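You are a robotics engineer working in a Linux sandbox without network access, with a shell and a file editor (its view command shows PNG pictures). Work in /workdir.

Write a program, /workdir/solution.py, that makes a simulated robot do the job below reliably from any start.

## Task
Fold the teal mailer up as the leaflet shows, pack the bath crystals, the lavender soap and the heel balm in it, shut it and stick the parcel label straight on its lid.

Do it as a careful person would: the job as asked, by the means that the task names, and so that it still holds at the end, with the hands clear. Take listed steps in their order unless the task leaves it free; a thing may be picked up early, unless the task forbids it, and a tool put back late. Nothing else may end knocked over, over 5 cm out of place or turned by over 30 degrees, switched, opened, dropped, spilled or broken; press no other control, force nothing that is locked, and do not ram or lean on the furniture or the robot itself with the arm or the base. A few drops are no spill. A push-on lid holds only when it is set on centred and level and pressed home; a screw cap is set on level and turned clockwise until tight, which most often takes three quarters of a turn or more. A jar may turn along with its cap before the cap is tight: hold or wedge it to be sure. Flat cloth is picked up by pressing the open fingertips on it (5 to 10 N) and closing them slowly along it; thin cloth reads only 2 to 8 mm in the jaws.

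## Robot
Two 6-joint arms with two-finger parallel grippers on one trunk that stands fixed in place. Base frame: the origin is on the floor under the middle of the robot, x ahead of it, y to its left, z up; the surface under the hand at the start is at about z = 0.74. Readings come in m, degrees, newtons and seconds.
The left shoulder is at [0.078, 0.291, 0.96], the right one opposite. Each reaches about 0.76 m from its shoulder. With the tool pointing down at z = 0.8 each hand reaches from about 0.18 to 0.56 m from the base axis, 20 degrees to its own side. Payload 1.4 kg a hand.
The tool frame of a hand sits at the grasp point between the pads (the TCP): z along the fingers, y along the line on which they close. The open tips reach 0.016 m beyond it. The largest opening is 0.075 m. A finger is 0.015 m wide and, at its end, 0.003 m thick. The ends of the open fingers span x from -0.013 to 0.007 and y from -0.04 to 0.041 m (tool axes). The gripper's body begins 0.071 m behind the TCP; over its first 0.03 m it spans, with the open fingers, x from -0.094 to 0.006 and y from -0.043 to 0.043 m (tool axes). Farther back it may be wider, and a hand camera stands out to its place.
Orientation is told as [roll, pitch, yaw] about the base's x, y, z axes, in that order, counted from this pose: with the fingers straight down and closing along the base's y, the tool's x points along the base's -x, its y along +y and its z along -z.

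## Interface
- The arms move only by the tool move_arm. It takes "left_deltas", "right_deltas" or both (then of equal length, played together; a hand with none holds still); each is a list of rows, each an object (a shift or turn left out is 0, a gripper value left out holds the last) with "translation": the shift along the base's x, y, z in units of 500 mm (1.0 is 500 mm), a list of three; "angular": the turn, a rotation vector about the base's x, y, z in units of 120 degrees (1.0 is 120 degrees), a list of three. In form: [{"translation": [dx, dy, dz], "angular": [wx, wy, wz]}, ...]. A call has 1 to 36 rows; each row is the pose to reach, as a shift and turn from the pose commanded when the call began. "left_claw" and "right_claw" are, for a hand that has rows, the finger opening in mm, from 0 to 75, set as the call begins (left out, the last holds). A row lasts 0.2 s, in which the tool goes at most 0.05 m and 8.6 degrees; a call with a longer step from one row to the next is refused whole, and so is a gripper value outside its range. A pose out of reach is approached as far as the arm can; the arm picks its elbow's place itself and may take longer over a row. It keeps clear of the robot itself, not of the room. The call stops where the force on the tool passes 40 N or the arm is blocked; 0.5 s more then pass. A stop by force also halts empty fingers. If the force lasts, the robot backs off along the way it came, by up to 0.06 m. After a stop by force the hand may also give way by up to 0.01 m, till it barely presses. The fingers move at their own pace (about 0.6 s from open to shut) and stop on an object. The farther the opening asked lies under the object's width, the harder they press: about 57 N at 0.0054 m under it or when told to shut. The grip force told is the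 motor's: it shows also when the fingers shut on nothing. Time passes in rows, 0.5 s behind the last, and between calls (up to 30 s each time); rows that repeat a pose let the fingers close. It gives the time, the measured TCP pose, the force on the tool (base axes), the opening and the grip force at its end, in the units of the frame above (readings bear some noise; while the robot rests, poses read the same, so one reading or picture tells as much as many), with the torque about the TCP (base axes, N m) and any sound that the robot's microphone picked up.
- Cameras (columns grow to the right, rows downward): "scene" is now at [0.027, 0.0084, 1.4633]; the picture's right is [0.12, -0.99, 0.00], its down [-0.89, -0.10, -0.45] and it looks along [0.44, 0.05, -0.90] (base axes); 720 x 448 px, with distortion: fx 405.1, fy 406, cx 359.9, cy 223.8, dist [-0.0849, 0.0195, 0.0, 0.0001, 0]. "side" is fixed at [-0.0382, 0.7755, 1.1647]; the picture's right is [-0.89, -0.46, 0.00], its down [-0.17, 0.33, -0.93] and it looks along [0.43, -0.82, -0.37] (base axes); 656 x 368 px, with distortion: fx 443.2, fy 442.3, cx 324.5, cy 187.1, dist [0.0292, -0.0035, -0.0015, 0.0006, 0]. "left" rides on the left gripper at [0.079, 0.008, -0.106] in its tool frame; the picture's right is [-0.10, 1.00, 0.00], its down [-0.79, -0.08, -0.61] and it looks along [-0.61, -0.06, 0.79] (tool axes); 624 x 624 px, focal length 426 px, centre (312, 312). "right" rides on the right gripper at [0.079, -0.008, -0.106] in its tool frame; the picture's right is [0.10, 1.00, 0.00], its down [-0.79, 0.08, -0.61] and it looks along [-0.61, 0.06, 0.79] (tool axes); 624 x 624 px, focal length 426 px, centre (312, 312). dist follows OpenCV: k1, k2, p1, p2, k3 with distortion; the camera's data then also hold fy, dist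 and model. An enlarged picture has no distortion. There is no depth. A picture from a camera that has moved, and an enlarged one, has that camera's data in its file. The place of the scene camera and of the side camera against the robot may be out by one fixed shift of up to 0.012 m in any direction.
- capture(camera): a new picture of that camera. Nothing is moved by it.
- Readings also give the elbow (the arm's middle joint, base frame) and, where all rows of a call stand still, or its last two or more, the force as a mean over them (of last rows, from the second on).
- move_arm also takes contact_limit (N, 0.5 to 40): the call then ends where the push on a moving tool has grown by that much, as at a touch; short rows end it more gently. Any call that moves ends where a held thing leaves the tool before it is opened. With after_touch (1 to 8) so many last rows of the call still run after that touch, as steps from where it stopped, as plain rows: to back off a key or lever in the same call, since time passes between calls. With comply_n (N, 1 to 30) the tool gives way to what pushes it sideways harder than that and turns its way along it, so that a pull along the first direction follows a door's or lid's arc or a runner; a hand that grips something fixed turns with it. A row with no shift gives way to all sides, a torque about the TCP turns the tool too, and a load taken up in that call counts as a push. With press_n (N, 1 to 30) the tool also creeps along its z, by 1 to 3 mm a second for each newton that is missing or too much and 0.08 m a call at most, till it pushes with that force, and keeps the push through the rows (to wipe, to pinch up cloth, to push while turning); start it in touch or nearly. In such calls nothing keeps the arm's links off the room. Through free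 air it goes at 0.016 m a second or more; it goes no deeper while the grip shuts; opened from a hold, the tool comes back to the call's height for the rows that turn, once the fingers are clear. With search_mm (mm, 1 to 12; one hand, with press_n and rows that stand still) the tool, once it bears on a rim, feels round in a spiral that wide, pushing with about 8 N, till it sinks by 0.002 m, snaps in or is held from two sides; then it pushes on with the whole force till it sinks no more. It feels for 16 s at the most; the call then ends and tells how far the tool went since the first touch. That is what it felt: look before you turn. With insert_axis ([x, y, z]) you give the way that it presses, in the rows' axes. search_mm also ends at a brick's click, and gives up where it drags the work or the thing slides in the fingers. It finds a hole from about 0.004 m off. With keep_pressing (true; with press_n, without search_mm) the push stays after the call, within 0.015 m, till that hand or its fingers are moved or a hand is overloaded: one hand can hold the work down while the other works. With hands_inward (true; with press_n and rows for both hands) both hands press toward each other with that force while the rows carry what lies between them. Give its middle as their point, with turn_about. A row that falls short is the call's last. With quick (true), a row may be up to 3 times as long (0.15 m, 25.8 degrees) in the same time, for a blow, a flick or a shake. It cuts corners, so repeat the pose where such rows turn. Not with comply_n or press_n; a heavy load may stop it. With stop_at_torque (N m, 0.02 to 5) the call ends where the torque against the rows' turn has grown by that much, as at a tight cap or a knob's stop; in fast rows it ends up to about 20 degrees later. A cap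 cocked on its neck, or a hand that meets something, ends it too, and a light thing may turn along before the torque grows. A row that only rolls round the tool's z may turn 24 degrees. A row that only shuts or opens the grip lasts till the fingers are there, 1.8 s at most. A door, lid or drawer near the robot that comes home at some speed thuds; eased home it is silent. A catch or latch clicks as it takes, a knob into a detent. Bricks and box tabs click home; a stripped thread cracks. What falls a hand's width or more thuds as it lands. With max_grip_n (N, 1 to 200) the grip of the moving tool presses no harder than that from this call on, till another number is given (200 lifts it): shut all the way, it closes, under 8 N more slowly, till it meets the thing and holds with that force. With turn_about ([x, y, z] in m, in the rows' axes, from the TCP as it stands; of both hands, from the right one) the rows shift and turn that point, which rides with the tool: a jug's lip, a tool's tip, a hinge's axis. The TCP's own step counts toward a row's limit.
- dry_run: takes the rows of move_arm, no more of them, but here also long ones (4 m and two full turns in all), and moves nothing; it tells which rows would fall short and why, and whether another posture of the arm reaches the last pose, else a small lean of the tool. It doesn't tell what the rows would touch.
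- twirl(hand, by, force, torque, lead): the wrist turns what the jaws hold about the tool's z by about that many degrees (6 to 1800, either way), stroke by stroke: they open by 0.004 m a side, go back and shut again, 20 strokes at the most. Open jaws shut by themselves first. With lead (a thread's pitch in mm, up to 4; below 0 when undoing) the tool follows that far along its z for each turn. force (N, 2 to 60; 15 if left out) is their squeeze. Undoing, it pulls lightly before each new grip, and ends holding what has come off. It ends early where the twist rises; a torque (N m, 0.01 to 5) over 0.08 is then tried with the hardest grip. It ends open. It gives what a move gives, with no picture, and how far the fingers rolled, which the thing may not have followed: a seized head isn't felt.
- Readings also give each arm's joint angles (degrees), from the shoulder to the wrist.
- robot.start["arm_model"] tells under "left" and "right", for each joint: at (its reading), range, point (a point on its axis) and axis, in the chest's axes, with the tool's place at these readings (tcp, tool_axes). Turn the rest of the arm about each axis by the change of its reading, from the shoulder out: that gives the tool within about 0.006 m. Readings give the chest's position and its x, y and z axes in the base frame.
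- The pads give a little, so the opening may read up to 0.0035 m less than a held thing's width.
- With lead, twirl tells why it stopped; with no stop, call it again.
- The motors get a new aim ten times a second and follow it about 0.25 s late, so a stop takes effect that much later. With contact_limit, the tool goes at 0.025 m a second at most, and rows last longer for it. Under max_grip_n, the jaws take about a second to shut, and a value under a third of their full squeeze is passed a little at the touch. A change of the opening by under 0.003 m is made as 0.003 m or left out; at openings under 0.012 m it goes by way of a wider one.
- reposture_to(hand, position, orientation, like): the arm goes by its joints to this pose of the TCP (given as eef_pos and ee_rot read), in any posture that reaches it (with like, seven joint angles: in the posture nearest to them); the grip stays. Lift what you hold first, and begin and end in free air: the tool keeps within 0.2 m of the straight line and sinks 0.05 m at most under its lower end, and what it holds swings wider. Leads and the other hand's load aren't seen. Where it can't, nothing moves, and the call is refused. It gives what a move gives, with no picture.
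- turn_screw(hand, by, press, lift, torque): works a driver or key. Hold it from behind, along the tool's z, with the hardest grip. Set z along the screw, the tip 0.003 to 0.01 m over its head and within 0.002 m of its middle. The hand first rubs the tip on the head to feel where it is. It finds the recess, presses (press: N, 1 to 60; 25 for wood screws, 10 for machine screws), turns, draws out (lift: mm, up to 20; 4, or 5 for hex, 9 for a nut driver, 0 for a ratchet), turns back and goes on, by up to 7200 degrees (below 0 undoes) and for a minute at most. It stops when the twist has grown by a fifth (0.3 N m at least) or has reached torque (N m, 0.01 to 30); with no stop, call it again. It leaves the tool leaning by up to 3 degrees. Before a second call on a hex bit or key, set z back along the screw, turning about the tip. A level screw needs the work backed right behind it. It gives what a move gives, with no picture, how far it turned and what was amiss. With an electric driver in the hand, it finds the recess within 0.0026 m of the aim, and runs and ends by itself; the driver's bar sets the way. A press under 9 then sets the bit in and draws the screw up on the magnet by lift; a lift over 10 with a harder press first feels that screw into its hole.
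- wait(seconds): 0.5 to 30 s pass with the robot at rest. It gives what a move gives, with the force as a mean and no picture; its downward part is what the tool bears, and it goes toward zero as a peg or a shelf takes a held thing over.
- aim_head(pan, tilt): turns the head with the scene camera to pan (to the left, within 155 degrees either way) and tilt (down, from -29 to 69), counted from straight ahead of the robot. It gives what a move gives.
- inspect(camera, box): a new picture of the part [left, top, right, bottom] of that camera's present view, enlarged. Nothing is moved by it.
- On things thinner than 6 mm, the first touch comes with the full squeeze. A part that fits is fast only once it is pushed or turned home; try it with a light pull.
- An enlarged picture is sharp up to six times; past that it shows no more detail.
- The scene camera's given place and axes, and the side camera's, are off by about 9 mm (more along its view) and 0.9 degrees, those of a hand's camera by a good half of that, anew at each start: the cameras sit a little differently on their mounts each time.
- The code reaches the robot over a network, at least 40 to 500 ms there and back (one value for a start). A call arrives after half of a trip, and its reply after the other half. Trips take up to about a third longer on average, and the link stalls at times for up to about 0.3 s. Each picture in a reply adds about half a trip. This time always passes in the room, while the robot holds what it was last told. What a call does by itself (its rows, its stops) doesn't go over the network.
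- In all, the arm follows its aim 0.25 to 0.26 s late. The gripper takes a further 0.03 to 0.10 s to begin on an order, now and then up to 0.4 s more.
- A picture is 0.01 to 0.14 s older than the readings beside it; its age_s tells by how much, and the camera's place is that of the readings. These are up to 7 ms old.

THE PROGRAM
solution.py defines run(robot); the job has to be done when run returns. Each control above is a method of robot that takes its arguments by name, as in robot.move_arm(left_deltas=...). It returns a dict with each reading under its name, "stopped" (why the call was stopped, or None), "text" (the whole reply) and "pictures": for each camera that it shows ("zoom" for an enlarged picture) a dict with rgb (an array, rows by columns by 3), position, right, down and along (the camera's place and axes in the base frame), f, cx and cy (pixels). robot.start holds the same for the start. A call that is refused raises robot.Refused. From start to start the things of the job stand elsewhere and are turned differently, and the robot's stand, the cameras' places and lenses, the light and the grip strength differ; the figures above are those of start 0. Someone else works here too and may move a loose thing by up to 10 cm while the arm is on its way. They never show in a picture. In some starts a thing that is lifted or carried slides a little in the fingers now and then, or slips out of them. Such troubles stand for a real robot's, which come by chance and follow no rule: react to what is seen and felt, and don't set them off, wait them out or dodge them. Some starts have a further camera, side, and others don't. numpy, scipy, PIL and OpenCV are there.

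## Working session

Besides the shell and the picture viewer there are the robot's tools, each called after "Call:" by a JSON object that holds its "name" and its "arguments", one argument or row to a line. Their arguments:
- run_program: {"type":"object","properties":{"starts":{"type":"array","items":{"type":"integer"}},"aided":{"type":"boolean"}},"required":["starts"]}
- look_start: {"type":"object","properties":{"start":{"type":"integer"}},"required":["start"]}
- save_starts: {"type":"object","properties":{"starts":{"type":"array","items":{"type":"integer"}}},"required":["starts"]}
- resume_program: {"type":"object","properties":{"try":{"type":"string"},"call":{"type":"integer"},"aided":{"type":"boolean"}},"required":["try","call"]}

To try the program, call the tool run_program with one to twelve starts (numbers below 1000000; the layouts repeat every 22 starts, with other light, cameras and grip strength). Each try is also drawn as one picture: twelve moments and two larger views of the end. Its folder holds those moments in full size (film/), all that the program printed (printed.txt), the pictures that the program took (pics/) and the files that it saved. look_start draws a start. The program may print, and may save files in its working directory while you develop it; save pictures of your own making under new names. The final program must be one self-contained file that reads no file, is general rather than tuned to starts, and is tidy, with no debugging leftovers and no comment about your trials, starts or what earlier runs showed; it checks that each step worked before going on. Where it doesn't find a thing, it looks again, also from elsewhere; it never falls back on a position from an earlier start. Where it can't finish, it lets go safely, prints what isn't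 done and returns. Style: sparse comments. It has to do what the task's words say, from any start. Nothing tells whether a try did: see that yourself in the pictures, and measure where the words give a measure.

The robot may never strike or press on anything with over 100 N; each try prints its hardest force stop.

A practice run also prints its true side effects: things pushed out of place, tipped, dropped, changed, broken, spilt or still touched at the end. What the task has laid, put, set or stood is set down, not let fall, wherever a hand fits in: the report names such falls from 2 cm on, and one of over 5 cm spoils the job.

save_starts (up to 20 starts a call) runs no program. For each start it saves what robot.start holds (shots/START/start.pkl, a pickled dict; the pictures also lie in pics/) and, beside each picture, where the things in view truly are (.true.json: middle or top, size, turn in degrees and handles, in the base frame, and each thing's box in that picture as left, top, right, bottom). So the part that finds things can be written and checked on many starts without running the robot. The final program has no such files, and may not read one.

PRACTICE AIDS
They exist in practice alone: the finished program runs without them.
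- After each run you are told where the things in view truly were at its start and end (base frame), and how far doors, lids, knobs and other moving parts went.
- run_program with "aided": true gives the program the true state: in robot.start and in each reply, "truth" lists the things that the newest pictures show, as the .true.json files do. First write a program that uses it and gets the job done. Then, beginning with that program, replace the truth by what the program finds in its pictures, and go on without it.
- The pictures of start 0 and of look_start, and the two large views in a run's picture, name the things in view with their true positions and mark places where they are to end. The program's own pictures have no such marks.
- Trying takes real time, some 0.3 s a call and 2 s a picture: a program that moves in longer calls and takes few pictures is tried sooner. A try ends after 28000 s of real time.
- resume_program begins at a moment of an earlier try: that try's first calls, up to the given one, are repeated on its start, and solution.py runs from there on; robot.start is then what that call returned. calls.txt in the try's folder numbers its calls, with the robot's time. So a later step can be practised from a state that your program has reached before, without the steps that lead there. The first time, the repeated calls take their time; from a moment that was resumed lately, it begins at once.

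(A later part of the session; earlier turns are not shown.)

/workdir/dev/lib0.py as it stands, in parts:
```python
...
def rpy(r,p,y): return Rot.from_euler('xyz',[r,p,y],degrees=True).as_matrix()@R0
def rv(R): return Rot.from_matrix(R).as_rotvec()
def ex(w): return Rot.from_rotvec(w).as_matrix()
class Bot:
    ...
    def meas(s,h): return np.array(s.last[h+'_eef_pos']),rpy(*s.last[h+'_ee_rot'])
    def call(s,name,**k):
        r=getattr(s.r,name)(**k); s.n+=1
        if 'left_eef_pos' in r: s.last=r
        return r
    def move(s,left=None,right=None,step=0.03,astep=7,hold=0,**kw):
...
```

```bash
cd /workdir; d=$(ls -d runs/*|tail -1); ls $d $d/pics; cat $d/printed.txt
```

```text
runs/003_start11:
calls.txt
film
film.png
pics
printed.txt
solution.py
x.txt

runs/003_start11/pics:
000_left.json
000_left.png
000_right.json
000_right.png
000_scene.json
000_scene.png
000_side.json
000_side.png
005_side.json
005_side.png
006_left.json
006_left.png
007_right.json
007_right.png
009_side.json
009_side.png
010_zoom.json
010_zoom.png
013_zoom.json
013_zoom.png
015_zoom.json
015_zoom.png
018_zoom.json
018_zoom.png
/workdir/runs/003_start11 ['.link', 'solution.py', 'printed.txt', 'pics'] True
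1 left cmd [0.35 0.12 0.95] err mm [-1.5  1.4  0.9] deg [-0.6 -0.1 -0.1] F [-2.4, 1.3, 0.5] None t 3.2
1 right cmd [ 0.35 -0.2   0.95] err mm [-1.  -0.3 -0.1] deg [ 0.3 -0.3 -0.1] F [-2.4, -0.8, -0.7] None t 3.2
time_s: 3.2
left_eef_pos: [0.3485, 0.1214, 0.9509]
left_ee_rot: [-0.6, -0.1, -0.1]
left_ft_force: [-2.4, 1.3, 0.5]
left_torque: [0.0, -0.02, 0.0]
left_gripper_width: 0.075
left_grasp_force: 0.0
left_joint angles: [28.1, 23.2, 0.0, 83.1, 73.3, 89.6, 27.9]
left_elbow: [0.17, 0.2419, 1.203]
right_eef_pos: [0.349, -0.2003, 0.9499]
right_ee_rot: [0.3, -0.3, -0.1]
right_ft_force: [-2.4, -0.8, -0.7]
right_torque: [0.01, -0.03, 0.05]
right_gripper_width: 0.075
right_grasp_force: 0.1
right_joint angles: [16.6, 16.4, 0.0, 92.5, 70.7, 89.8, 16.6]
right_elbow: [0.1508, -0.2731, 1.2127]
left joints allow a turn about the tool's z of: [150.0, -90.0]
right joints allow a turn about the tool's z of: [100.0, -140.0]
chest position: [0.0001, -0.0, 0.96]
chest axes: [[1.0, 0.0, 0.0], [0.0, 1.0, 0.0], [0.0, 0.0, 1.0]]
head pan, tilt: [0.9, 56.9] ['stopped', 'text', 'time_s', 'left_eef_pos', 'left_ee_rot', 'left_ft_force', 'left_torque', 'left_gripper_width', 'left_grasp_force', 'left_joint angles', 'left_elbow', 'right_eef_pos', 'right_ee_rot', 'right_ft_force', 'right_torque', 'right_gripper_width', 'right_grasp_force', 'right_joint angles', 'right_elbow', "left joints allow a turn about the tool's z of", "right joints allow a turn about the tool's z of", 'chest position', 'chest axes', 'head pan, tilt', 'truth', 'pictures'] [] 1.7607543468475342
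2 left cmd [0.35 0.12 0.85] err mm [ 1.7 -1.   6.3] deg [-0.7 -0.4 -0. ] F [0.3, 0.5, 0.6] None t 4.6
2 right cmd [ 0.35 -0.2   0.85] err mm [2.3 1.4 3.8] deg [ 0.4 -0.5 -0.1] F [-0.6, -0.6, 0.9] None t 4.6
3 left cmd [0.35 0.12 0.85] err mm [ 1.6 -1.   6.2] deg [-0.7 -0.4 -0. ] F [0.3, 0.6, 0.6] None t 6.4
3 right cmd [ 0.35 -0.2   0.85] err mm [1.4 0.4 2.8] deg [ 0.3 -0.4 -0.2] F [-0.1, 0.2, 0.5] None t 6.4
0.639641284942627 dict_keys(['stopped', 'text', 'taken', 'truth', 'pictures'])
7 left cmd [0.3  0.35 0.9 ] err mm [ 2.9 -0.4 -2.8] deg [0.3 0.2 0.3] F [1.6, 0.5, 0.2] None t 9.1
10 left cmd [0.3  0.35 0.9 ] err mm [ 1.7  0.6 -0.5] deg [0.  0.  0.5] F [1.3, 0.9, 0.4] None t 11.7
12 left cmd [0.3  0.35 0.9 ] err mm [-0.3 -0.7 -0.2] deg [ 0.  -0.1 -0.9] F [0.3, 0.4, -0.1] None t 15.0
14 left cmd [0.3  0.35 0.9 ] err mm [-0.4  0.1 -0.1] deg [ 0.  -0.1 -0.4] F [-0.5, -0.2, 0.2] None t 17.1
16 right cmd [ 0.35 -0.35  0.78] err mm [3.4 1.  4.8] deg [-0.3 -0.6 -0.1] F [-0.8, 0.0, 0.1] None t 19.0
17 right cmd [ 0.35 -0.35  0.73] err mm [ 0.9  0.8 25.8] deg [-0.2  0.1 -0.1] F [0.2, -0.3, 1.5] stopped in row 9 (right hand): the force on the tool changed by as much as was asked; the commanded pose now lies on the row's line, as far along as the tool got t 21.4
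time_s: 21.4
left_eef_pos: [0.2998, 0.35, 0.8999]
left_ee_rot: [0.0, -0.1, 27.5]
left_ft_force: [0.2, 0.4, 1.2]
left_torque: [0.0, -0.01, 0.0]
left_gripper_width: 0.0749
left_grasp_force: 0.2
left_joint angles: [-14.1, 6.2, 0.0, 116.6, 57.1, 90.0, 13.4]
left_elbow: [0.107, 0.3119, 1.2221]
right_eef_pos: [0.3509, -0.3492, 0.7558]
right_ee_rot: [-0.2, 0.1, -0.1]
right_ft_force: [0.2, -0.3, 1.5]
right_torque: [0.01, -0.04, -0.01]
right_gripper_width: 0.0
right_grasp_force: 38.1
right_joint angles: [-8.2, 33.5, 0.0, 117.0, 29.5, 90.3, -8.2]
right_elbow: [0.224, -0.3239, 1.1801]
right joints allow a turn about the tool's z of: [130.0, -110.0]
chest position: [0.0001, -0.0, 0.96]
chest axes: [[1.0, 0.0, 0.0], [0.0, 1.0, 0.0], [0.0, 0.0, 1.0]]
head pan, tilt: [0.9, 56.9]
stopped in row 9 (right hand): the force on the tool changed by as much as was asked; the commanded pose now lies on the row's line, as far along as the tool got
time_s: 23.0
left_eef_pos: [0.2998, 0.35, 0.8999]
left_ee_rot: [0.0, -0.1, 27.5]
left_ft_force: [0.1, 0.3, -0.6]
left_mean force: [-0.08, -0.02, -0.23]
left_torque: [0.02, 0.0, 0.02]
left_gripper_width: 0.0749
left_grasp_force: 0.0
left_joint angles: [-14.1, 6.2, 0.0, 116.6, 57.1, 90.0, 13.4]
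left_elbow: [0.107, 0.3119, 1.2221]
right_eef_pos: [0.351, -0.3494, 0.7558]
right_ee_rot: [-0.3, 0.1, -0.1]
right_ft_force: [-0.7, -0.1, 0.3]
right_mean force: [0.31, 0.52, -0.01]
right_torque: [0.0, 0.0, -0.04]
right_gripper_width: 0.0
right_grasp_force: 38.6
right_joint angles: [-8.3, 33.5, 0.0, 117.0, 29.5, 90.3, -8.2]
right_elbow: [0.224, -0.3239, 1.1801]
chest position: [0.0001, -0.0, 0.96]
chest axes: [[1.0, 0.0, 0.0], [0.0, 1.0, 0.0], [0.0, 0.0, 1.0]]
head pan, tilt: [0.9, 56.9]
right hand would fall short: row 1 (row 1: the arm can't take that pose from this posture; short by 0.206 m and 0.0 degrees; no clear posture reaches the last pose from here)
```

```bash
cd /workdir; cat > dev/mont.py <<'E'
import sys,cv2,numpy as np,glob,os
# usage: mont.py cols width files...
cols=int(sys.argv[1]);W=int(sys.argv[2]);fs=sys.argv[3:]
I=[]
for f in fs:
    im=cv2.imread(f); s=W/im.shape[1]; im=cv2.resize(im,None,fx=s,fy=s,interpolation=cv2.INTER_AREA if s<1 else cv2.INTER_CUBIC)
    im=im[:,:W]; im=np.pad(im,((0,0),(0,W-im.shape[1]),(0,0)))
    cv2.putText(im,os.path.basename(f)[:-4],(3,14),0,.45,(0,0,255),1); I.append(im)
rows=[]
for i in range(0,len(I),cols):
    r=I[i:i+cols];H=max(a.shape[0] for a in r)
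    r=[np.pad(a,((0,H-a.shape[0]),(0,0),(0,0))) for a in r]+[np.zeros((H,W,3),np.uint8)]*(cols-len(r))
    rows.append(np.hstack(r))
cv2.imwrite('/workdir/pics/m.png',np.vstack(rows))
E
d=runs/003_start11/pics; python3 dev/mont.py 2 720 $d/010_zoom.png $d/013_zoom.png $d/015_zoom.png $d/018_zoom.png $d/006_left.png $d/007_right.png
```

```text
(no output)
```

View /workdir/pics/m.png

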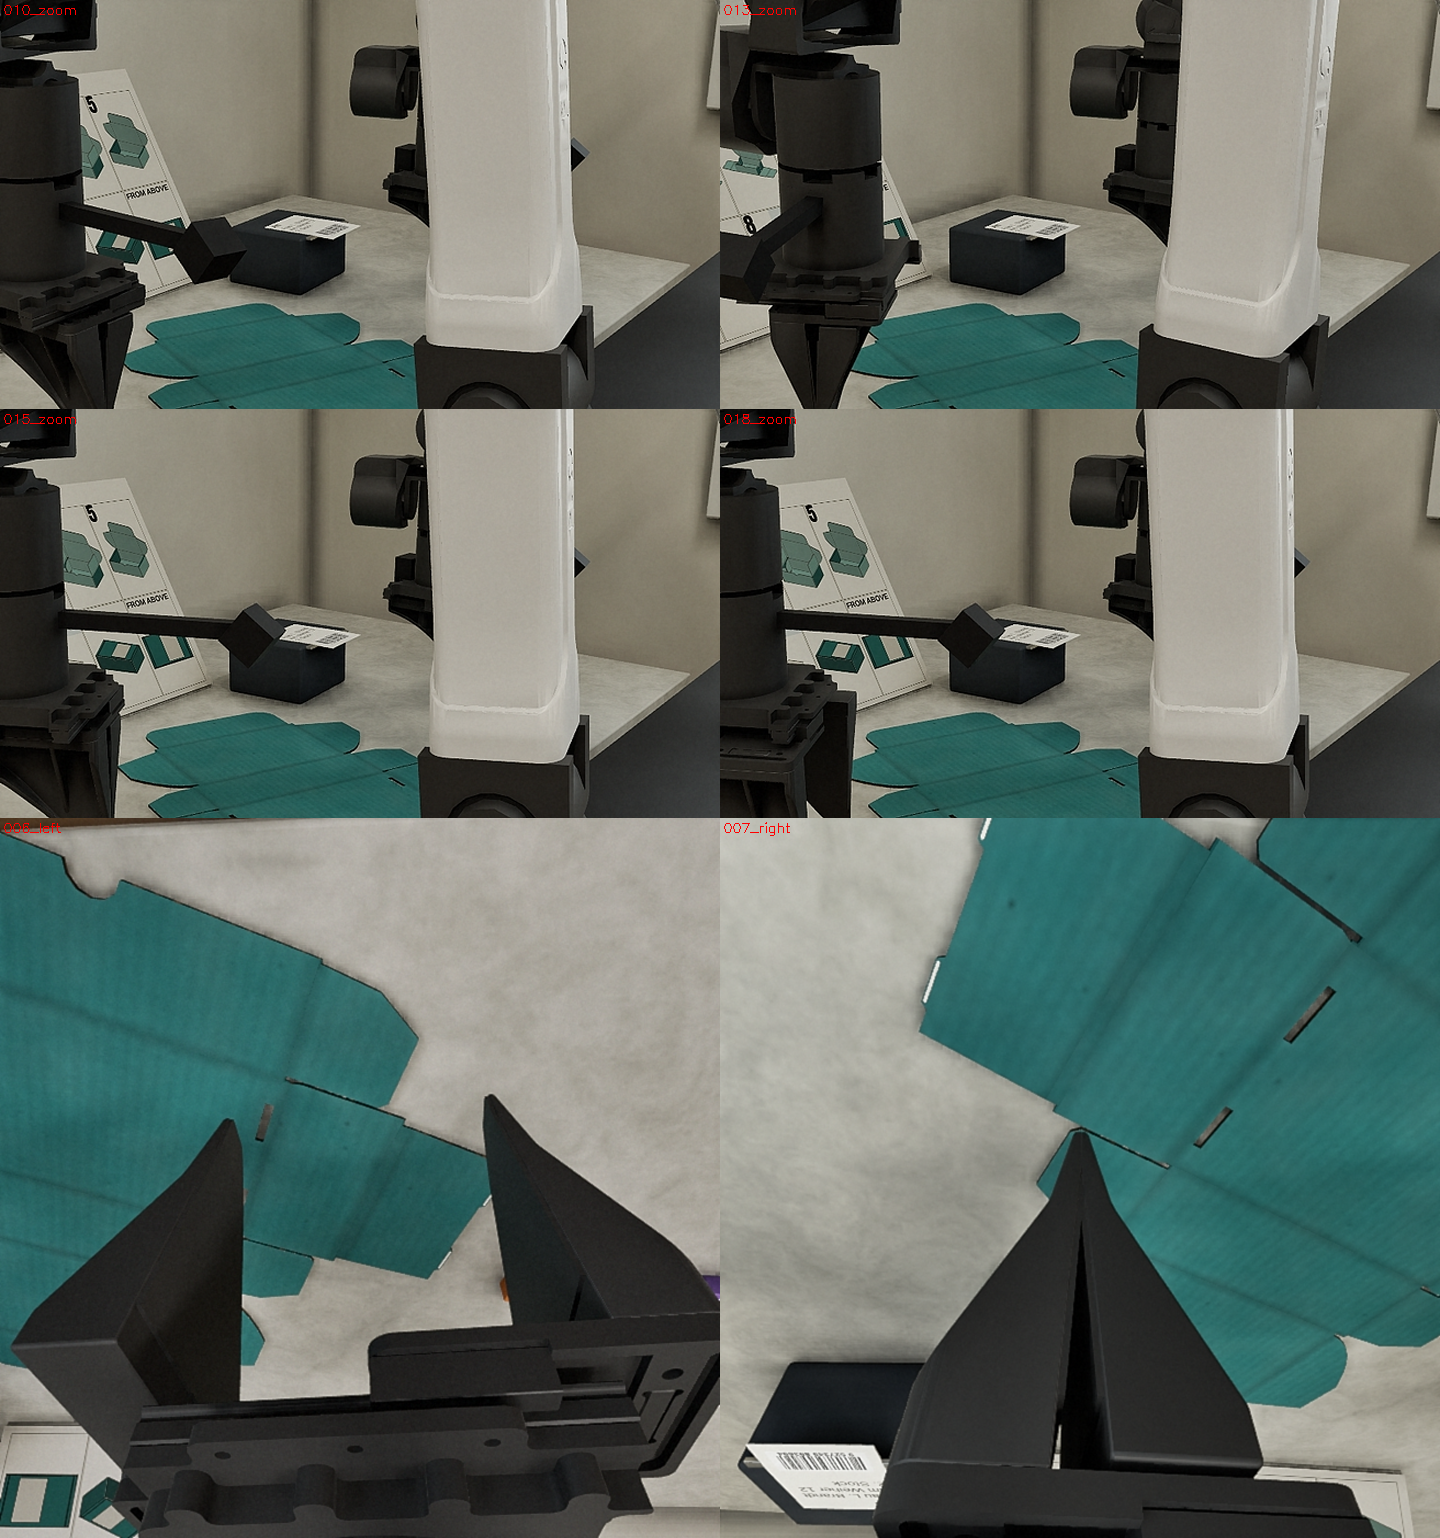

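```bash
cd /workdir; cat >> dev/lib0.py <<'E'
JI=[0,1,3,4,5,6]
class Arm:
    def __init__(s,start,h):
        m=start['arm_model'][h]; c=np.array(start['chest position'])
        s.q0=np.radians(np.array(m['at'])[JI]); s.lim=np.radians(np.array(m['range'])[JI])
        s.pt=np.array(m['point'])[JI]+c; ax=np.array(m['axis'])[JI]; s.ax=ax/np.linalg.norm(ax,axis=1)[:,None]
        s.p=np.array(m['tcp'])+c; s.R=Rot.from_matrix(np.array(m['tool_axes']).T).as_matrix()
    def fk(s,q,full=False):
        R=np.eye(3); t=np.zeros(3); P=[];A=[]
        for i in range(6):
            P.append(R@s.pt[i]+t); A.append(R@s.ax[i])
            E=ex(s.ax[i]*(q[i]-s.q0[i])); t=t+R@(s.pt[i]-E@s.pt[i]); R=R@E
        p=R@s.p+t; Rt=R@s.R
        if not full: return p,Rt
        P=np.array(P);A=np.array(A)
        return p,Rt,np.vstack([np.cross(A,p-P).T,A.T]),P
    def ik(s,p,R,q=None,it=60):
        q=(s.q0 if q is None else q).copy(); W=np.array([1,1,1,.2,.2,.2])
        for _ in range(it):
            a,B,J,_=s.fk(q,True); e=np.r_[p-a,rv(R@B.T)]*W
            if np.linalg.norm(e)<1e-4: break
            J=J*W[:,None]; d=J.T@np.linalg.solve(J@J.T+1e-4*np.eye(6),e)
            q=np.clip(q+d*min(1,.4/np.abs(d).max()),s.lim[:,0],s.lim[:,1])
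        return q,np.linalg.norm(e)
def project(pic,P):
    d=np.asarray(P,float)-pic['position']; z=d@pic['along']; x=d@pic['right']/z; y=d@pic['down']/z
    if 'dist' in pic:
        k1,k2,p1,p2,k3=pic['dist']; r=x*x+y*y; g=1+k1*r+k2*r*r+k3*r**3
        x,y=x*g+2*p1*x*y+p2*(r+2*x*x),y*g+p1*(r+2*y*y)+2*p2*x*y
    return np.stack([pic['f']*x+pic['cx'],pic.get('fy',pic['f'])*y+pic['cy']],-1)
def ortho(pic,o,ex_,ey_,nx,ny,res):
    import cv2
    X,Y=np.meshgrid((np.arange(nx)-nx/2)*res,(np.arange(ny)-ny/2)*res)
    uv=project(pic,o+X[...,None]*ex_+Y[...,None]*ey_).astype(np.float32)
    return cv2.remap(pic['rgb'],uv[...,0]-.5,uv[...,1]-.5,cv2.INTER_CUBIC)
def loadpic(f):
    import cv2,json
    p={k:(np.array(v) if isinstance(v,list) else v) for k,v in json.load(open(f[:-4]+'.json')).items()}
    p['rgb']=cv2.imread(f)[...,::-1].copy(); return p
E
cat dev/lib0.py > solution.py; cat >> solution.py <<'E'
def run(robot):
    import cv2
    b=Bot(robot); A=np.array
    b.call('aim_head',pan=10,tilt=65)
    c=np.array(b.call('capture',camera='scene')['pictures']['scene']['position'])
    p=A([.45,.1,1.0]); v=(p-c)/np.linalg.norm(p-c)
    z=np.cross(v,[0,0,1.]); z/=np.linalg.norm(z); z=ex(v*-1.0)@z
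    if z[0]<0: z=ex(v*2.0)@z
    print(z)
    out=[]
    b.move(left=(A([.4,.3,1.0]),rpy(0,-45,0)))
    for R,claw in ((np.c_[v,np.cross(z,v),z],0),(np.c_[v,np.cross(z,v),z],75),(np.c_[np.cross(v,z),v,z],0),(np.c_[np.cross(-v,z),-v,z],0)):
        q,e=Arm(robot.start,'left').ik(p,R); print(np.degrees(q),e)
        if e>.003: continue
        b.move(left=(p,R),left_claw=claw,hold=3,astep=8)
        pic=b.call('capture',camera='scene')['pictures']['scene']
        pm,Rm=b.meas('left'); u=project(pic,pm-Rm[:,2]*.05)
        pic=b.call('inspect',camera='scene',box=[int(u[0]-150),int(u[1]-110),int(u[0]+150),int(u[1]+110)])['pictures']['zoom']
        out.append((pic,pm,Rm))
    pickle.dump(out,open('g.pkl','wb'))
E
```

```text
(no output)
```

Call:
{"name": "run_program", "arguments": {
  "starts": [11]
}}

```text
start 11: the program ran to its end; ended at 4 s after 3 calls; force stops 0; side effects: none; picture: runs/004_start11/film.png
truly, at the start (base frame, m): teal mailer middle [0.405, -0.035, 0.741], turned -113.0 degrees; bath crystals middle [0.538, 0.255, 0.748], turned -107.0 degrees; teal mailer inside top [0.409, -0.037, 0.743], turned -113.0 degrees; lavender soap middle [0.568, 0.365, 0.748], turned 87.0 degrees; heel balm middle [0.463, -0.506, 0.748], turned 0.0 degrees; parcel label middle [0.649, -0.329, 0.815], turned -84.0 degrees; teal mailer right inner wall middle [0.328, -0.219, 0.741], turned to 0.0 degrees (shut 90.0, open 0.0); teal mailer left front ear middle [0.37, 0.111, 0.741], turned to -0.0 degrees (shut 90.0, open 0.0); teal mailer left inner wall middle [0.482, 0.148, 0.741], turned to 0.0 degrees (shut 90.0, open 0.0); teal mailer right wall top middle [0.342, -0.187, 0.741], turned to 0.0 degrees (shut 90.0, open 0.0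); teal mailer left wall top middle [0.469, 0.117, 0.741], turned to 0.0 degrees (shut 90.0, open 0.0); teal mailer right back ear middle [0.441, -0.182, 0.741], turned to 0.0 degrees (shut 90.0, open 0.0)
truly, at the end (base frame, m): teal mailer middle [0.405, -0.035, 0.741], turned -113.0 degrees; bath crystals middle [0.538, 0.255, 0.748], turned -107.0 degrees; teal mailer inside top [0.409, -0.037, 0.743], turned -113.0 degrees; lavender soap middle [0.568, 0.365, 0.748], turned 87.0 degrees; heel balm middle [0.463, -0.506, 0.748], turned 0.0 degrees; parcel label middle [0.649, -0.329, 0.815], turned -84.0 degrees; teal mailer left inner wall middle [0.482, 0.148, 0.741], turned to 0.0 degrees (shut 90.0, open 0.0); teal mailer left front ear middle [0.37, 0.111, 0.741], turned to -0.0 degrees (shut 90.0, open 0.0); teal mailer left wall top middle [0.469, 0.117, 0.741], turned to 0.0 degrees (shut 90.0, open 0.0); teal mailer left outer wall middle [0.455, 0.085, 0.741], turned to -0.0 degrees (shut 90.0, open 0.0); teal mailer left back ear middle [0.534, 0.042, 0.741], turned to 0.0 degrees (shut 90.0, open 0.0); teal mailer right inner wall middle [0.328, -0.219, 0.741], turned to 0.0 degrees (shut 90.0, open 0.0); teal mailer front wall middle [0.322, -0.001, 0.741], turned to 0.0 degrees (shut 90.0, open 0.0); teal mailer right wall top middle [0.342, -0.187, 0.741], turned to 0.0 degrees (shut 90.0, open 0.0); teal mailer right back ear middle [0.441, -0.182, 0.741], turned to 0.0 degrees (shut 90.0, open 0.0)
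truly, parts that move: teal mailer right inner wall turns from 90 (shut) to 0 (open) degrees: 0 at the start, 0 to 0 on the way, 0 at the end; teal mailer left front ear turns from 90 (shut) to 0 (open) degrees: -0 at the start, -0 to -0 on the way, -0 at the end; teal mailer left inner wall turns from 90 (shut) to 0 (open) degrees: 0 at the start, 0 to 0 on the way, 0 at the end; teal mailer right wall top turns from 90 (shut) to 0 (open) degrees: 0 at the start, 0 to 0 on the way, 0 at the end; teal mailer left wall top turns from 90 (shut) to 0 (open) degrees: 0 at the start, 0 to 0 on the way, 0 at the end; teal mailer right back ear turns from 90 (shut) to 0 (open) degrees: 0 at the start, 0 to 0 on the way, 0 at the end; teal mailer left outer wall turns from 90 (shut) to 0 (open) degrees: -0 at the start, -0 to -0 on the way, -0 at the end; teal mailer left back ear turns from 90 (shut) to 0 (open) degrees: 0 at the start, 0 to 0 on the way, 0 at the end
[ 0.7087 -0.4058  0.577 ]
3 left cmd [0.4 0.3 1. ] err mm [ 0.5  1.8 -1.4] deg [-0.1  0.7 -0.3] F [1.0, 0.2, 1.2] None t 3.5
[ 29.7627  33.1161 175.     -88.      89.9901 -26.9179] 0.3482385201747268
[ 29.7627  33.1161 175.     -88.      89.9901 -26.9179] 0.3482385201747268
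[ 18.1198  42.2697 175.     -88.      80.3002  69.679 ] 0.38875852292102137
[173.     118.     170.6856 -27.3443  62.5388  70.5195] 0.4478770845698928
```

```bash
cd /workdir; cat dev/lib0.py > solution.py; cat >> solution.py <<'E'
def run(robot):
    import cv2
    b=Bot(robot); A=np.array
    c=robot.start['pictures']['side']['position']
    p=A([.36,.36,1.0]); v=(p+[0,0,.04]-c)/np.linalg.norm(p+[0,0,.04]-c)
    z=A([0,0,-1.]); z-=v*(z@v); z/=np.linalg.norm(z)
    out=[]
    for R,claw in ((np.c_[-v,np.cross(z,-v),z],0),(np.c_[-v,np.cross(z,-v),z],75),(np.c_[np.cross(-v,z),-v,z],0)):
        q,e=Arm(robot.start,'left').ik(p,R); print(np.degrees(q),e)
        if e>.003: continue
        b.move(left=(p,R),left_claw=claw,hold=3,astep=8)
        pic=robot.start['pictures']['side']
        pm,Rm=b.meas('left'); u=project(pic,pm-Rm[:,2]*.06)
        pic=b.call('inspect',camera='side',box=[max(0,int(u[0]-140)),max(0,int(u[1]-85)),int(u[0]+140),int(u[1]+85)])['pictures']['zoom']
        out.append((pic,pm,Rm))
    pickle.dump(out,open('g.pkl','wb'))
E
```

```text
(no output)
```

Call:
{"name": "run_program", "arguments": {
  "starts": [11]
}}

```text
start 11: the program ran to its end; ended at 0 s after 0 calls; force stops 0; side effects: none; picture: runs/005_start11/film.png
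truly, at the start (base frame, m): teal mailer middle [0.405, -0.035, 0.741], turned -113.0 degrees; bath crystals middle [0.538, 0.255, 0.748], turned -107.0 degrees; teal mailer inside top [0.409, -0.037, 0.743], turned -113.0 degrees; lavender soap middle [0.568, 0.365, 0.748], turned 87.0 degrees; heel balm middle [0.463, -0.506, 0.748], turned 0.0 degrees; parcel label middle [0.649, -0.329, 0.815], turned -84.0 degrees; teal mailer right inner wall middle [0.328, -0.219, 0.741], turned to 0.0 degrees (shut 90.0, open 0.0); teal mailer left front ear middle [0.37, 0.111, 0.741], turned to -0.0 degrees (shut 90.0, open 0.0); teal mailer left inner wall middle [0.482, 0.148, 0.741], turned to 0.0 degrees (shut 90.0, open 0.0); teal mailer right wall top middle [0.342, -0.187, 0.741], turned to 0.0 degrees (shut 90.0, open 0.0); teal mailer left wall top middle [0.469, 0.117, 0.741], turned to 0.0 degrees (shut 90.0, open 0.0); teal mailer right back ear middle [0.441, -0.182, 0.741], turned to 0.0 degrees (shut 90.0, open 0.0)
truly, at the end (base frame, m): teal mailer middle [0.405, -0.035, 0.741], turned -113.0 degrees; bath crystals middle [0.538, 0.255, 0.748], turned -107.0 degrees; teal mailer inside top [0.409, -0.037, 0.743], turned -113.0 degrees; lavender soap middle [0.568, 0.365, 0.748], turned 87.0 degrees; heel balm middle [0.463, -0.506, 0.748], turned 0.0 degrees; parcel label middle [0.649, -0.329, 0.815], turned -84.0 degrees; teal mailer right inner wall middle [0.328, -0.219, 0.741], turned to 0.0 degrees (shut 90.0, open 0.0); teal mailer left front ear middle [0.37, 0.111, 0.741], turned to -0.0 degrees (shut 90.0, open 0.0); teal mailer left inner wall middle [0.482, 0.148, 0.741], turned to 0.0 degrees (shut 90.0, open 0.0); teal mailer right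 wall top middle [0.342, -0.187, 0.741], turned to 0.0 degrees (shut 90.0, open 0.0); teal mailer left wall top middle [0.469, 0.117, 0.741], turned to 0.0 degrees (shut 90.0, open 0.0); teal mailer right back ear middle [0.441, -0.182, 0.741], turned to 0.0 degrees (shut 90.0, open 0.0)
truly, parts that move: teal mailer right inner wall turns from 90 (shut) to 0 (open) degrees: 0 at the start, 0 to 0 on the way, 0 at the end; teal mailer left front ear turns from 90 (shut) to 0 (open) degrees: -0 at the start, -0 to -0 on the way, -0 at the end; teal mailer left inner wall turns from 90 (shut) to 0 (open) degrees: 0 at the start, 0 to 0 on the way, 0 at the end; teal mailer right wall top turns from 90 (shut) to 0 (open) degrees: 0 at the start, 0 to 0 on the way, 0 at the end; teal mailer left wall top turns from 90 (shut) to 0 (open) degrees: 0 at the start, 0 to 0 on the way, 0 at the end; teal mailer right back ear turns from 90 (shut) to 0 (open) degrees: 0 at the start, 0 to 0 on the way, 0 at the end
[ -2.4941  21.8665  76.4668  88.      96.6713 -39.087 ] 0.009793081849657282
[ -2.4941  21.8665  76.4668  88.      96.6713 -39.087 ] 0.009793081849657282
[-12.3489  21.7058  74.789   88.      97.9597  41.0626] 0.0131503283804899
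```

```bash
cd /workdir; cat > dev/t.py <<'E'
from lib0 import *
import cv2,glob
d=sorted(glob.glob('../runs/*'))[-1]
I=[]
for k,(pic,p,R) in enumerate(pickle.load(open(d+'/g.pkl','rb'))):
    a=R[:,1] if k<2 else R[:,0]
    im=ortho(pic,p-R[:,2]*.05,a,R[:,2],600,500,.0004)
    im=(255*(im/255.)**.6).astype(np.uint8)
    for i in range(-12,13):
        cv2.line(im,(300+25*i,0),(300+25*i,500),(255,0,0) if i==0 else (255,255,0),1) if i%2==0 else 0
    for j in range(-14,6,2): cv2.line(im,(0,375+25*j),(600,375+25*j),(255,0,0) if j==0 else (255,255,0),1)
    I.append(im)
cv2.imwrite('../pics/m.png',np.hstack(I)[...,::-1])
E
cd dev; python3 t.py
```

```text
Traceback (most recent call last):
  File "/workdir/dev/t.py", line 13, in <module>
    cv2.imwrite('../pics/m.png',np.hstack(I)[...,::-1])
                                ~~~~~~~~~^^^
ValueError: need at least one array to concatenate
```

View /workdir/pics/m.png

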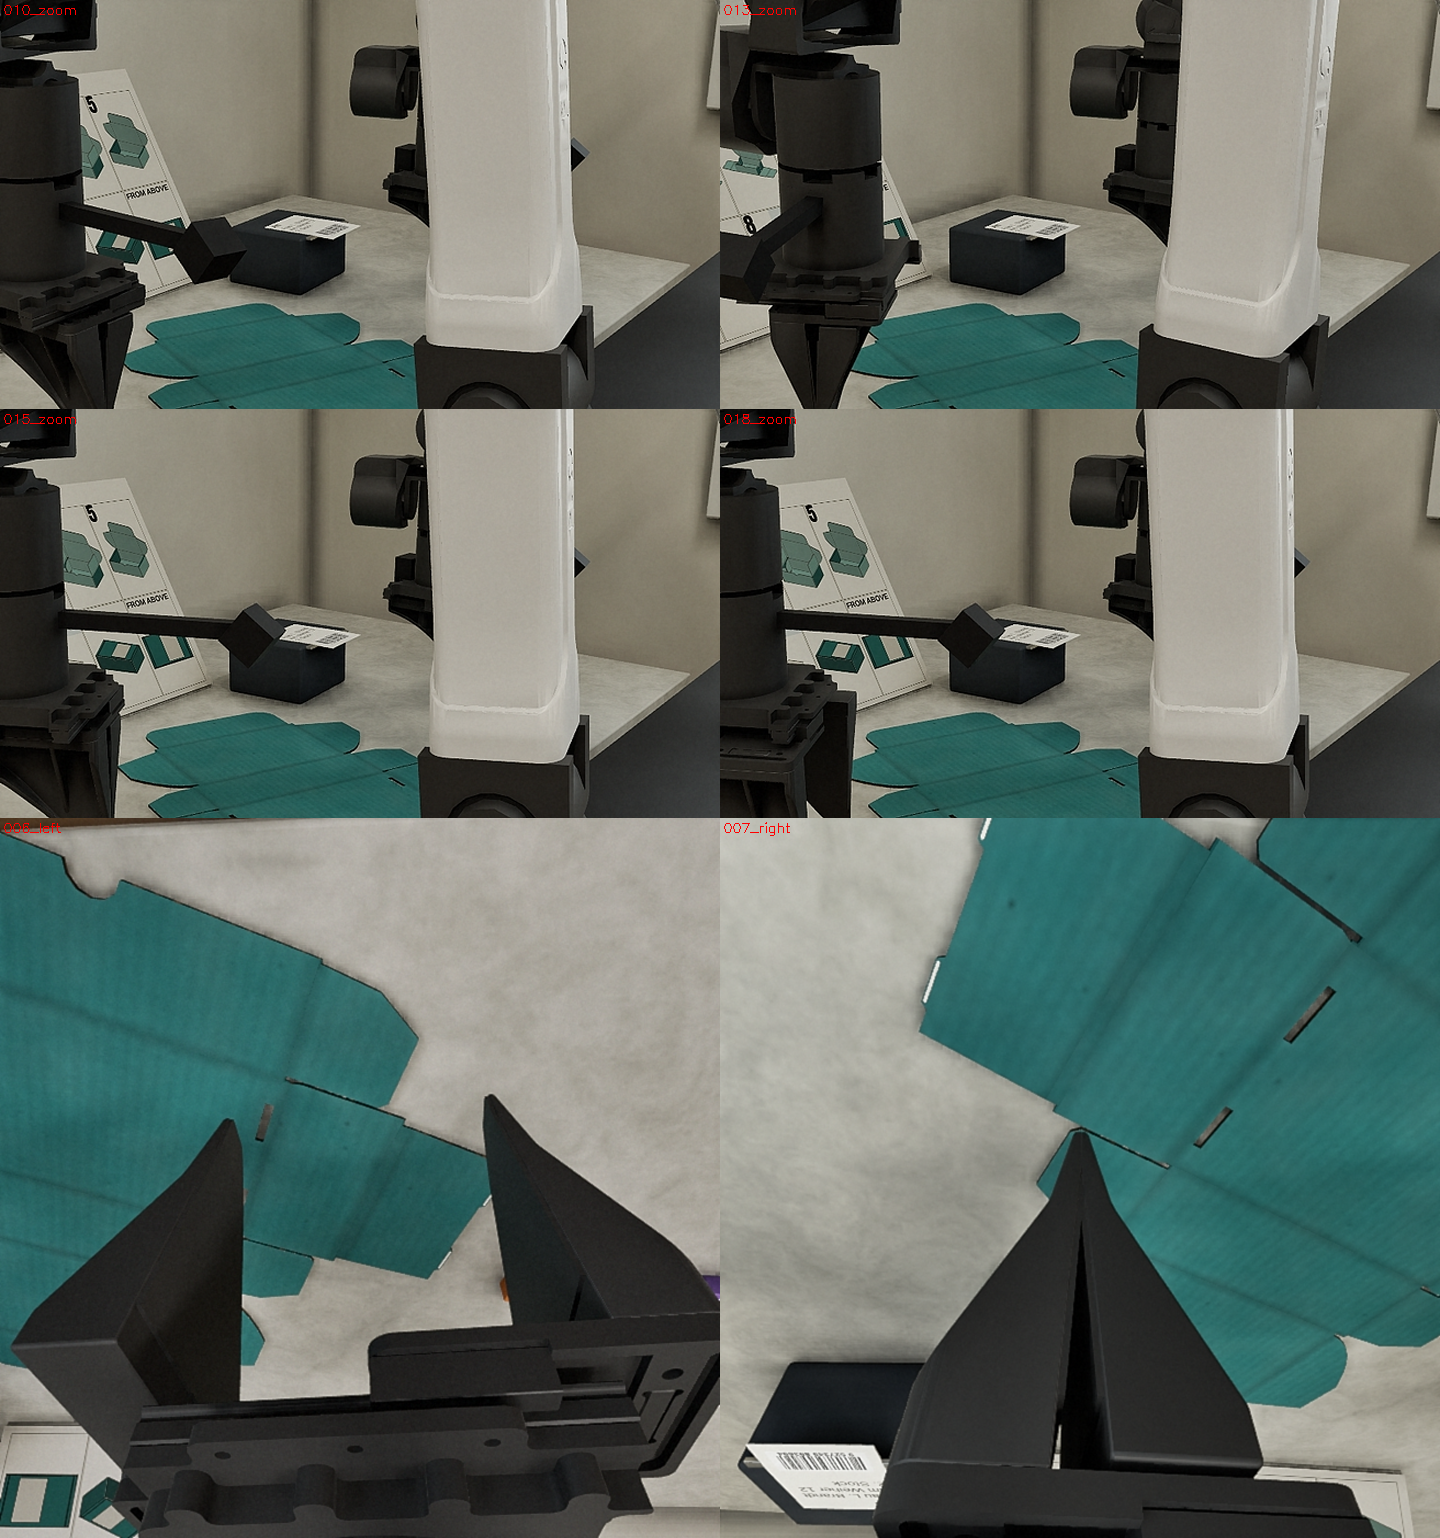

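```bash
cd /workdir; rm pics/m.png; sed -i 's/p=A(\[.36,.36,1.0\]); v=.*/p=A([.36,.36,0.99]); v=p-c; v[2]=0; v\/=np.linalg.norm(v)/' solution.py; grep -n "p=A(" solution.py
```

```text
75:    p=A([.36,.36,0.99]); v=p-c; v[2]=0; v/=np.linalg.norm(v)
```

Call:
{"name": "run_program", "arguments": {
  "starts": [11]
}}

```text
start 11: the program ran to its end; ended at 8 s after 6 calls; force stops 0; side effects: none; picture: runs/006_start11/film.png
truly, at the start (base frame, m): teal mailer middle [0.405, -0.035, 0.741], turned -113.0 degrees; bath crystals middle [0.538, 0.255, 0.748], turned -107.0 degrees; teal mailer inside top [0.409, -0.037, 0.743], turned -113.0 degrees; lavender soap middle [0.568, 0.365, 0.748], turned 87.0 degrees; heel balm middle [0.463, -0.506, 0.748], turned 0.0 degrees; parcel label middle [0.649, -0.329, 0.815], turned -84.0 degrees; teal mailer right inner wall middle [0.328, -0.219, 0.741], turned to 0.0 degrees (shut 90.0, open 0.0); teal mailer left front ear middle [0.37, 0.111, 0.741], turned to -0.0 degrees (shut 90.0, open 0.0); teal mailer left inner wall middle [0.482, 0.148, 0.741], turned to 0.0 degrees (shut 90.0, open 0.0); teal mailer right wall top middle [0.342, -0.187, 0.741], turned to 0.0 degrees (shut 90.0, open 0.0); teal mailer left wall top middle [0.469, 0.117, 0.741], turned to 0.0 degrees (shut 90.0, open 0.0); teal mailer right back ear middle [0.441, -0.182, 0.741], turned to 0.0 degrees (shut 90.0, open 0.0)
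truly, at the end (base frame, m): teal mailer middle [0.405, -0.035, 0.741], turned -113.0 degrees; bath crystals middle [0.538, 0.255, 0.748], turned -107.0 degrees; teal mailer inside top [0.409, -0.037, 0.743], turned -113.0 degrees; lavender soap middle [0.568, 0.365, 0.748], turned 87.0 degrees; heel balm middle [0.463, -0.506, 0.748], turned 0.0 degrees; parcel label middle [0.649, -0.329, 0.815], turned -84.0 degrees; teal mailer left inner wall middle [0.482, 0.148, 0.741], turned to 0.0 degrees (shut 90.0, open 0.0); teal mailer left front ear middle [0.37, 0.111, 0.741], turned to -0.0 degrees (shut 90.0, open 0.0); teal mailer left wall top middle [0.469, 0.117, 0.741], turned to 0.0 degrees (shut 90.0, open 0.0); teal mailer left outer wall middle [0.455, 0.085, 0.741], turned to -0.0 degrees (shut 90.0, open 0.0); teal mailer right inner wall middle [0.328, -0.219, 0.741], turned to 0.0 degrees (shut 90.0, open 0.0); teal mailer right wall top middle [0.342, -0.187, 0.741], turned to 0.0 degrees (shut 90.0, open 0.0); teal mailer left back ear middle [0.534, 0.042, 0.741], turned to 0.0 degrees (shut 90.0, open 0.0); teal mailer front wall middle [0.322, -0.001, 0.741], turned to 0.0 degrees (shut 90.0, open 0.0); teal mailer right back ear middle [0.441, -0.182, 0.741], turned to 0.0 degrees (shut 90.0, open 0.0)
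truly, parts that move: teal mailer right inner wall turns from 90 (shut) to 0 (open) degrees: 0 at the start, 0 to 0 on the way, 0 at the end; teal mailer left front ear turns from 90 (shut) to 0 (open) degrees: -0 at the start, -0 to -0 on the way, -0 at the end; teal mailer left inner wall turns from 90 (shut) to 0 (open) degrees: 0 at the start, 0 to 0 on the way, 0 at the end; teal mailer right wall top turns from 90 (shut) to 0 (open) degrees: 0 at the start, 0 to 0 on the way, 0 at the end; teal mailer left wall top turns from 90 (shut) to 0 (open) degrees: 0 at the start, 0 to 0 on the way, 0 at the end; teal mailer right back ear turns from 90 (shut) to 0 (open) degrees: 0 at the start, 0 to 0 on the way, 0 at the end; teal mailer left outer wall turns from 90 (shut) to 0 (open) degrees: -0 at the start, -0 to -0 on the way, -0 at the end; teal mailer front wall turns from 90 (shut) to 0 (open) degrees: 0 at the start, 0 to 0 on the way, 0 at the end
[ -5.7058  14.2091  86.2823  79.5053  89.9974 -42.7737] 1.3876266172275993e-05
1 left cmd [0.36 0.36 0.99] err mm [-1.7 -0.7 -1.9] deg [ 0.1 -0.4  0.4] F [-2.5, 0.2, 0.3] None t 2.3
[ -5.7058  14.2091  86.2823  79.5053  89.9974 -42.7737] 1.3876266172275993e-05
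3 left cmd [0.36 0.36 0.99] err mm [-1.3 -0.5 -1.7] deg [ 0.1 -0.2  0.5] F [0.2, 0.6, -0.2] None t 4.2
[-16.2358  14.9792  85.3076  79.7133  89.9949  36.6962] 2.99225708532511e-06
5 left cmd [0.36 0.36 0.99] err mm [ 1.2  0.1 -1.8] deg [-0.1  0.5 -0.6] F [1.2, 0.8, 0.3] None t 7.9
```

```bash
cd /workdir/dev; python3 t.py
```

```text
(no output)
```

View /workdir/pics/m.png

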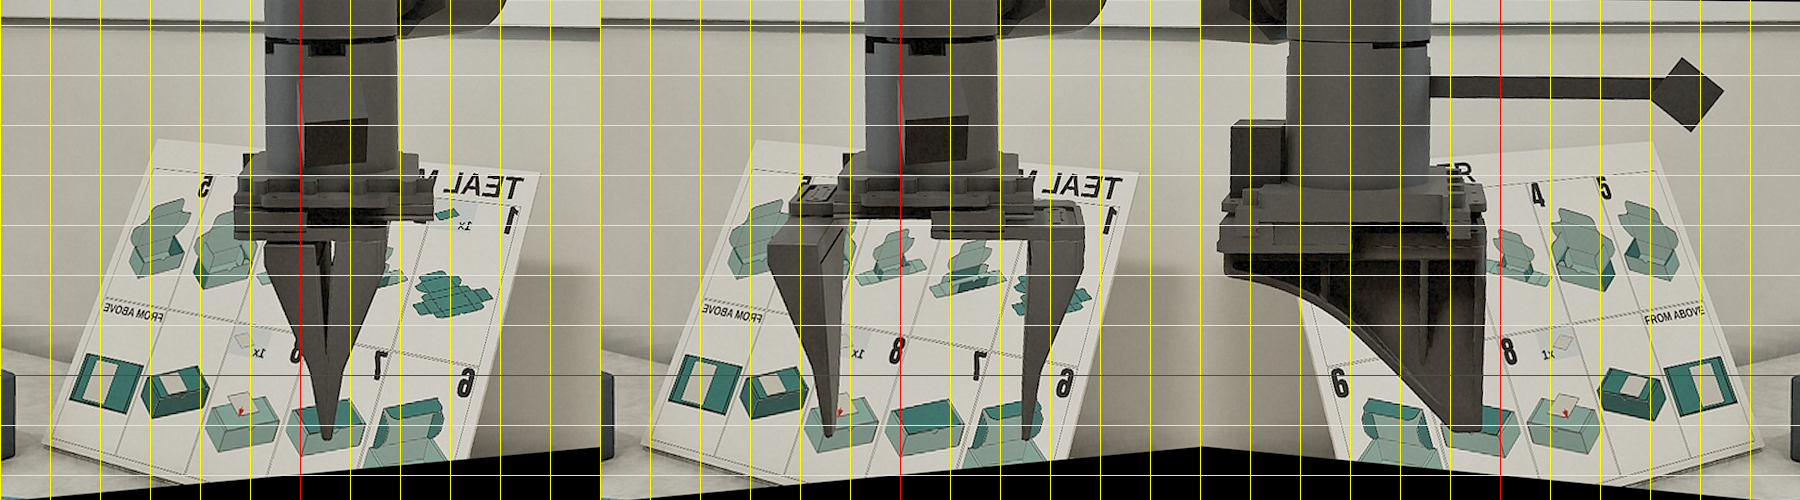

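```bash
cd /workdir; cat >> dev/lib0.py <<'E'
A=np.array; TIP=A([0,0,.016])
def ang(b):
    o={}
    for t in b.truth:
        if 'now' in t: o[''.join(w[0] for w in t['name'].split()[2:])]=t['now']
        if t['name']=='teal mailer': o['M']=(t['centre'],t['yaw'],t['tilt'])
    return ' '.join(f'{k}={v}' for k,v in sorted(o.items()) if k=='M' or abs(v)>.5)
def frame(b):
    t=[t for t in b.truth if t['name']=='teal mailer'][0]
    a=np.radians(t['yaw']+90); return A([t['centre'][0],t['centre'][1],.74]),ex([0,0,a])
def ori(z,x):
    z=A(z,float);z/=np.linalg.norm(z);x=A(x,float);x-=z*(x@z);x/=np.linalg.norm(x);return np.c_[x,np.cross(z,x),z]
class B2(Bot):
    def __init__(s,robot):
        super().__init__(robot); s.truth=robot.start.get('truth',[]); s.o,s.F=frame(s)
    def call(s,name,**k):
        r=super().call(name,**k); s.truth=r.get('truth',s.truth); return r
    def go(s,h,p,R,tip=TIP,step=.03,hold=0,**kw):
        R=s.F@R; p=s.o+s.F@A(p,float)-R@tip
        if 'claw' in kw: kw[h+'_claw']=kw.pop('claw')
        p0,Ra=s.cmd[h]
        n=max(1,int(np.ceil(np.linalg.norm(p-p0)/step)),int(np.ceil(np.degrees(np.linalg.norm(rv(R@Ra.T)))/8)))
        w=rv(R@Ra.T)
        kw[h+'_deltas']=[{'translation':list((p-p0)*min(i,n)/n/.5),'angular':list(np.degrees(w)*min(i,n)/n/120)} for i in range(1,n+1+hold)]
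        r=s.call('move_arm',**kw); pm,Rm=s.meas(h); s.cmd[h]=(p,R)
        if r['stopped']:
            d=p-p0; f=np.clip((pm-p0)@d/(d@d+1e-12),0,1); s.cmd[h]=(p0+f*d,ex(w*f)@Ra)
        L=lambda p,R:np.round(s.F.T@(p+R@tip-s.o)*1e3,1)
        print(s.n,h[0],'cmd',L(*s.cmd[h]),'at',L(pm,Rm),'F',np.round(s.F.T@r[h+'_ft_force'],1),'w',r[h+'_gripper_width'],(r['stopped'] or '')[:40],ang(s),[l for l in r['text'].split('\n') if 'sound' in l.lower() or 'click' in l])
        return L(pm,Rm)/1e3
    def shot(s,cam='side',P=(0,0,.03),half=110):
        pic=s.r.start['pictures'][cam] if not hasattr(s,'pics') else s.pics[cam]
        u=project(pic,s.o+s.F@A(P)); H,W=pic['rgb'].shape[:2]
        return s.call('inspect',camera=cam,box=[max(0,int(u[0]-half)),max(0,int(u[1]-half*.6)),min(W,int(u[0]+half)),min(H,int(u[1]+half*.6))])
E
cat dev/lib0.py > solution.py; cat >> solution.py <<'E'
def run(robot):
    b=B2(robot)
    Rr=ori([0,.25,-1],[0,1,0])
    b.go('right',[0,-.03,.15],Rr,claw=0)
    Rl=ori([0,-.5,-1],[-1,0,0])
    b.go('left',[0,.245,.1],Rl,claw=0)
    b.go('right',[0,.05,.02],Rr)
    p=b.go('right',[0,.05,-.02],Rr,contact_limit=4,step=.005)
    b.go('right',[0,.05,p[2]-.012],Rr)
    b.go('left',[0,.242,.02],Rl)
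    p=b.go('left',[0,.242,-.02],Rl,contact_limit=3,step=.005); z=p[2]
    b.go('left',[0,.242,z-.004],Rl)
    b.shot(P=(0,.2,.02),half=70)
    b.go('left',[0,.22,z-.004],Rl,step=.005)
    b.go('left',[0,.218,z+.012],Rl,step=.003)
    b.shot(P=(0,.2,.02),half=70)
    b.go('left',[0,.21,z+.03],Rl,step=.003)
    b.shot(P=(0,.2,.02),half=70)
    b.go('left',[0,.17,z+.03],Rl,step=.005)
    b.call('capture',camera='side')
    b.go('left',[0,.14,z+.03],Rl,step=.005)
    b.call('capture',camera='side')
    b.go('left',[0,.25,z+.03],Rl,step=.01)
    b.call('capture',camera='side'); print(ang(b))
E
```

```text
(no output)
```

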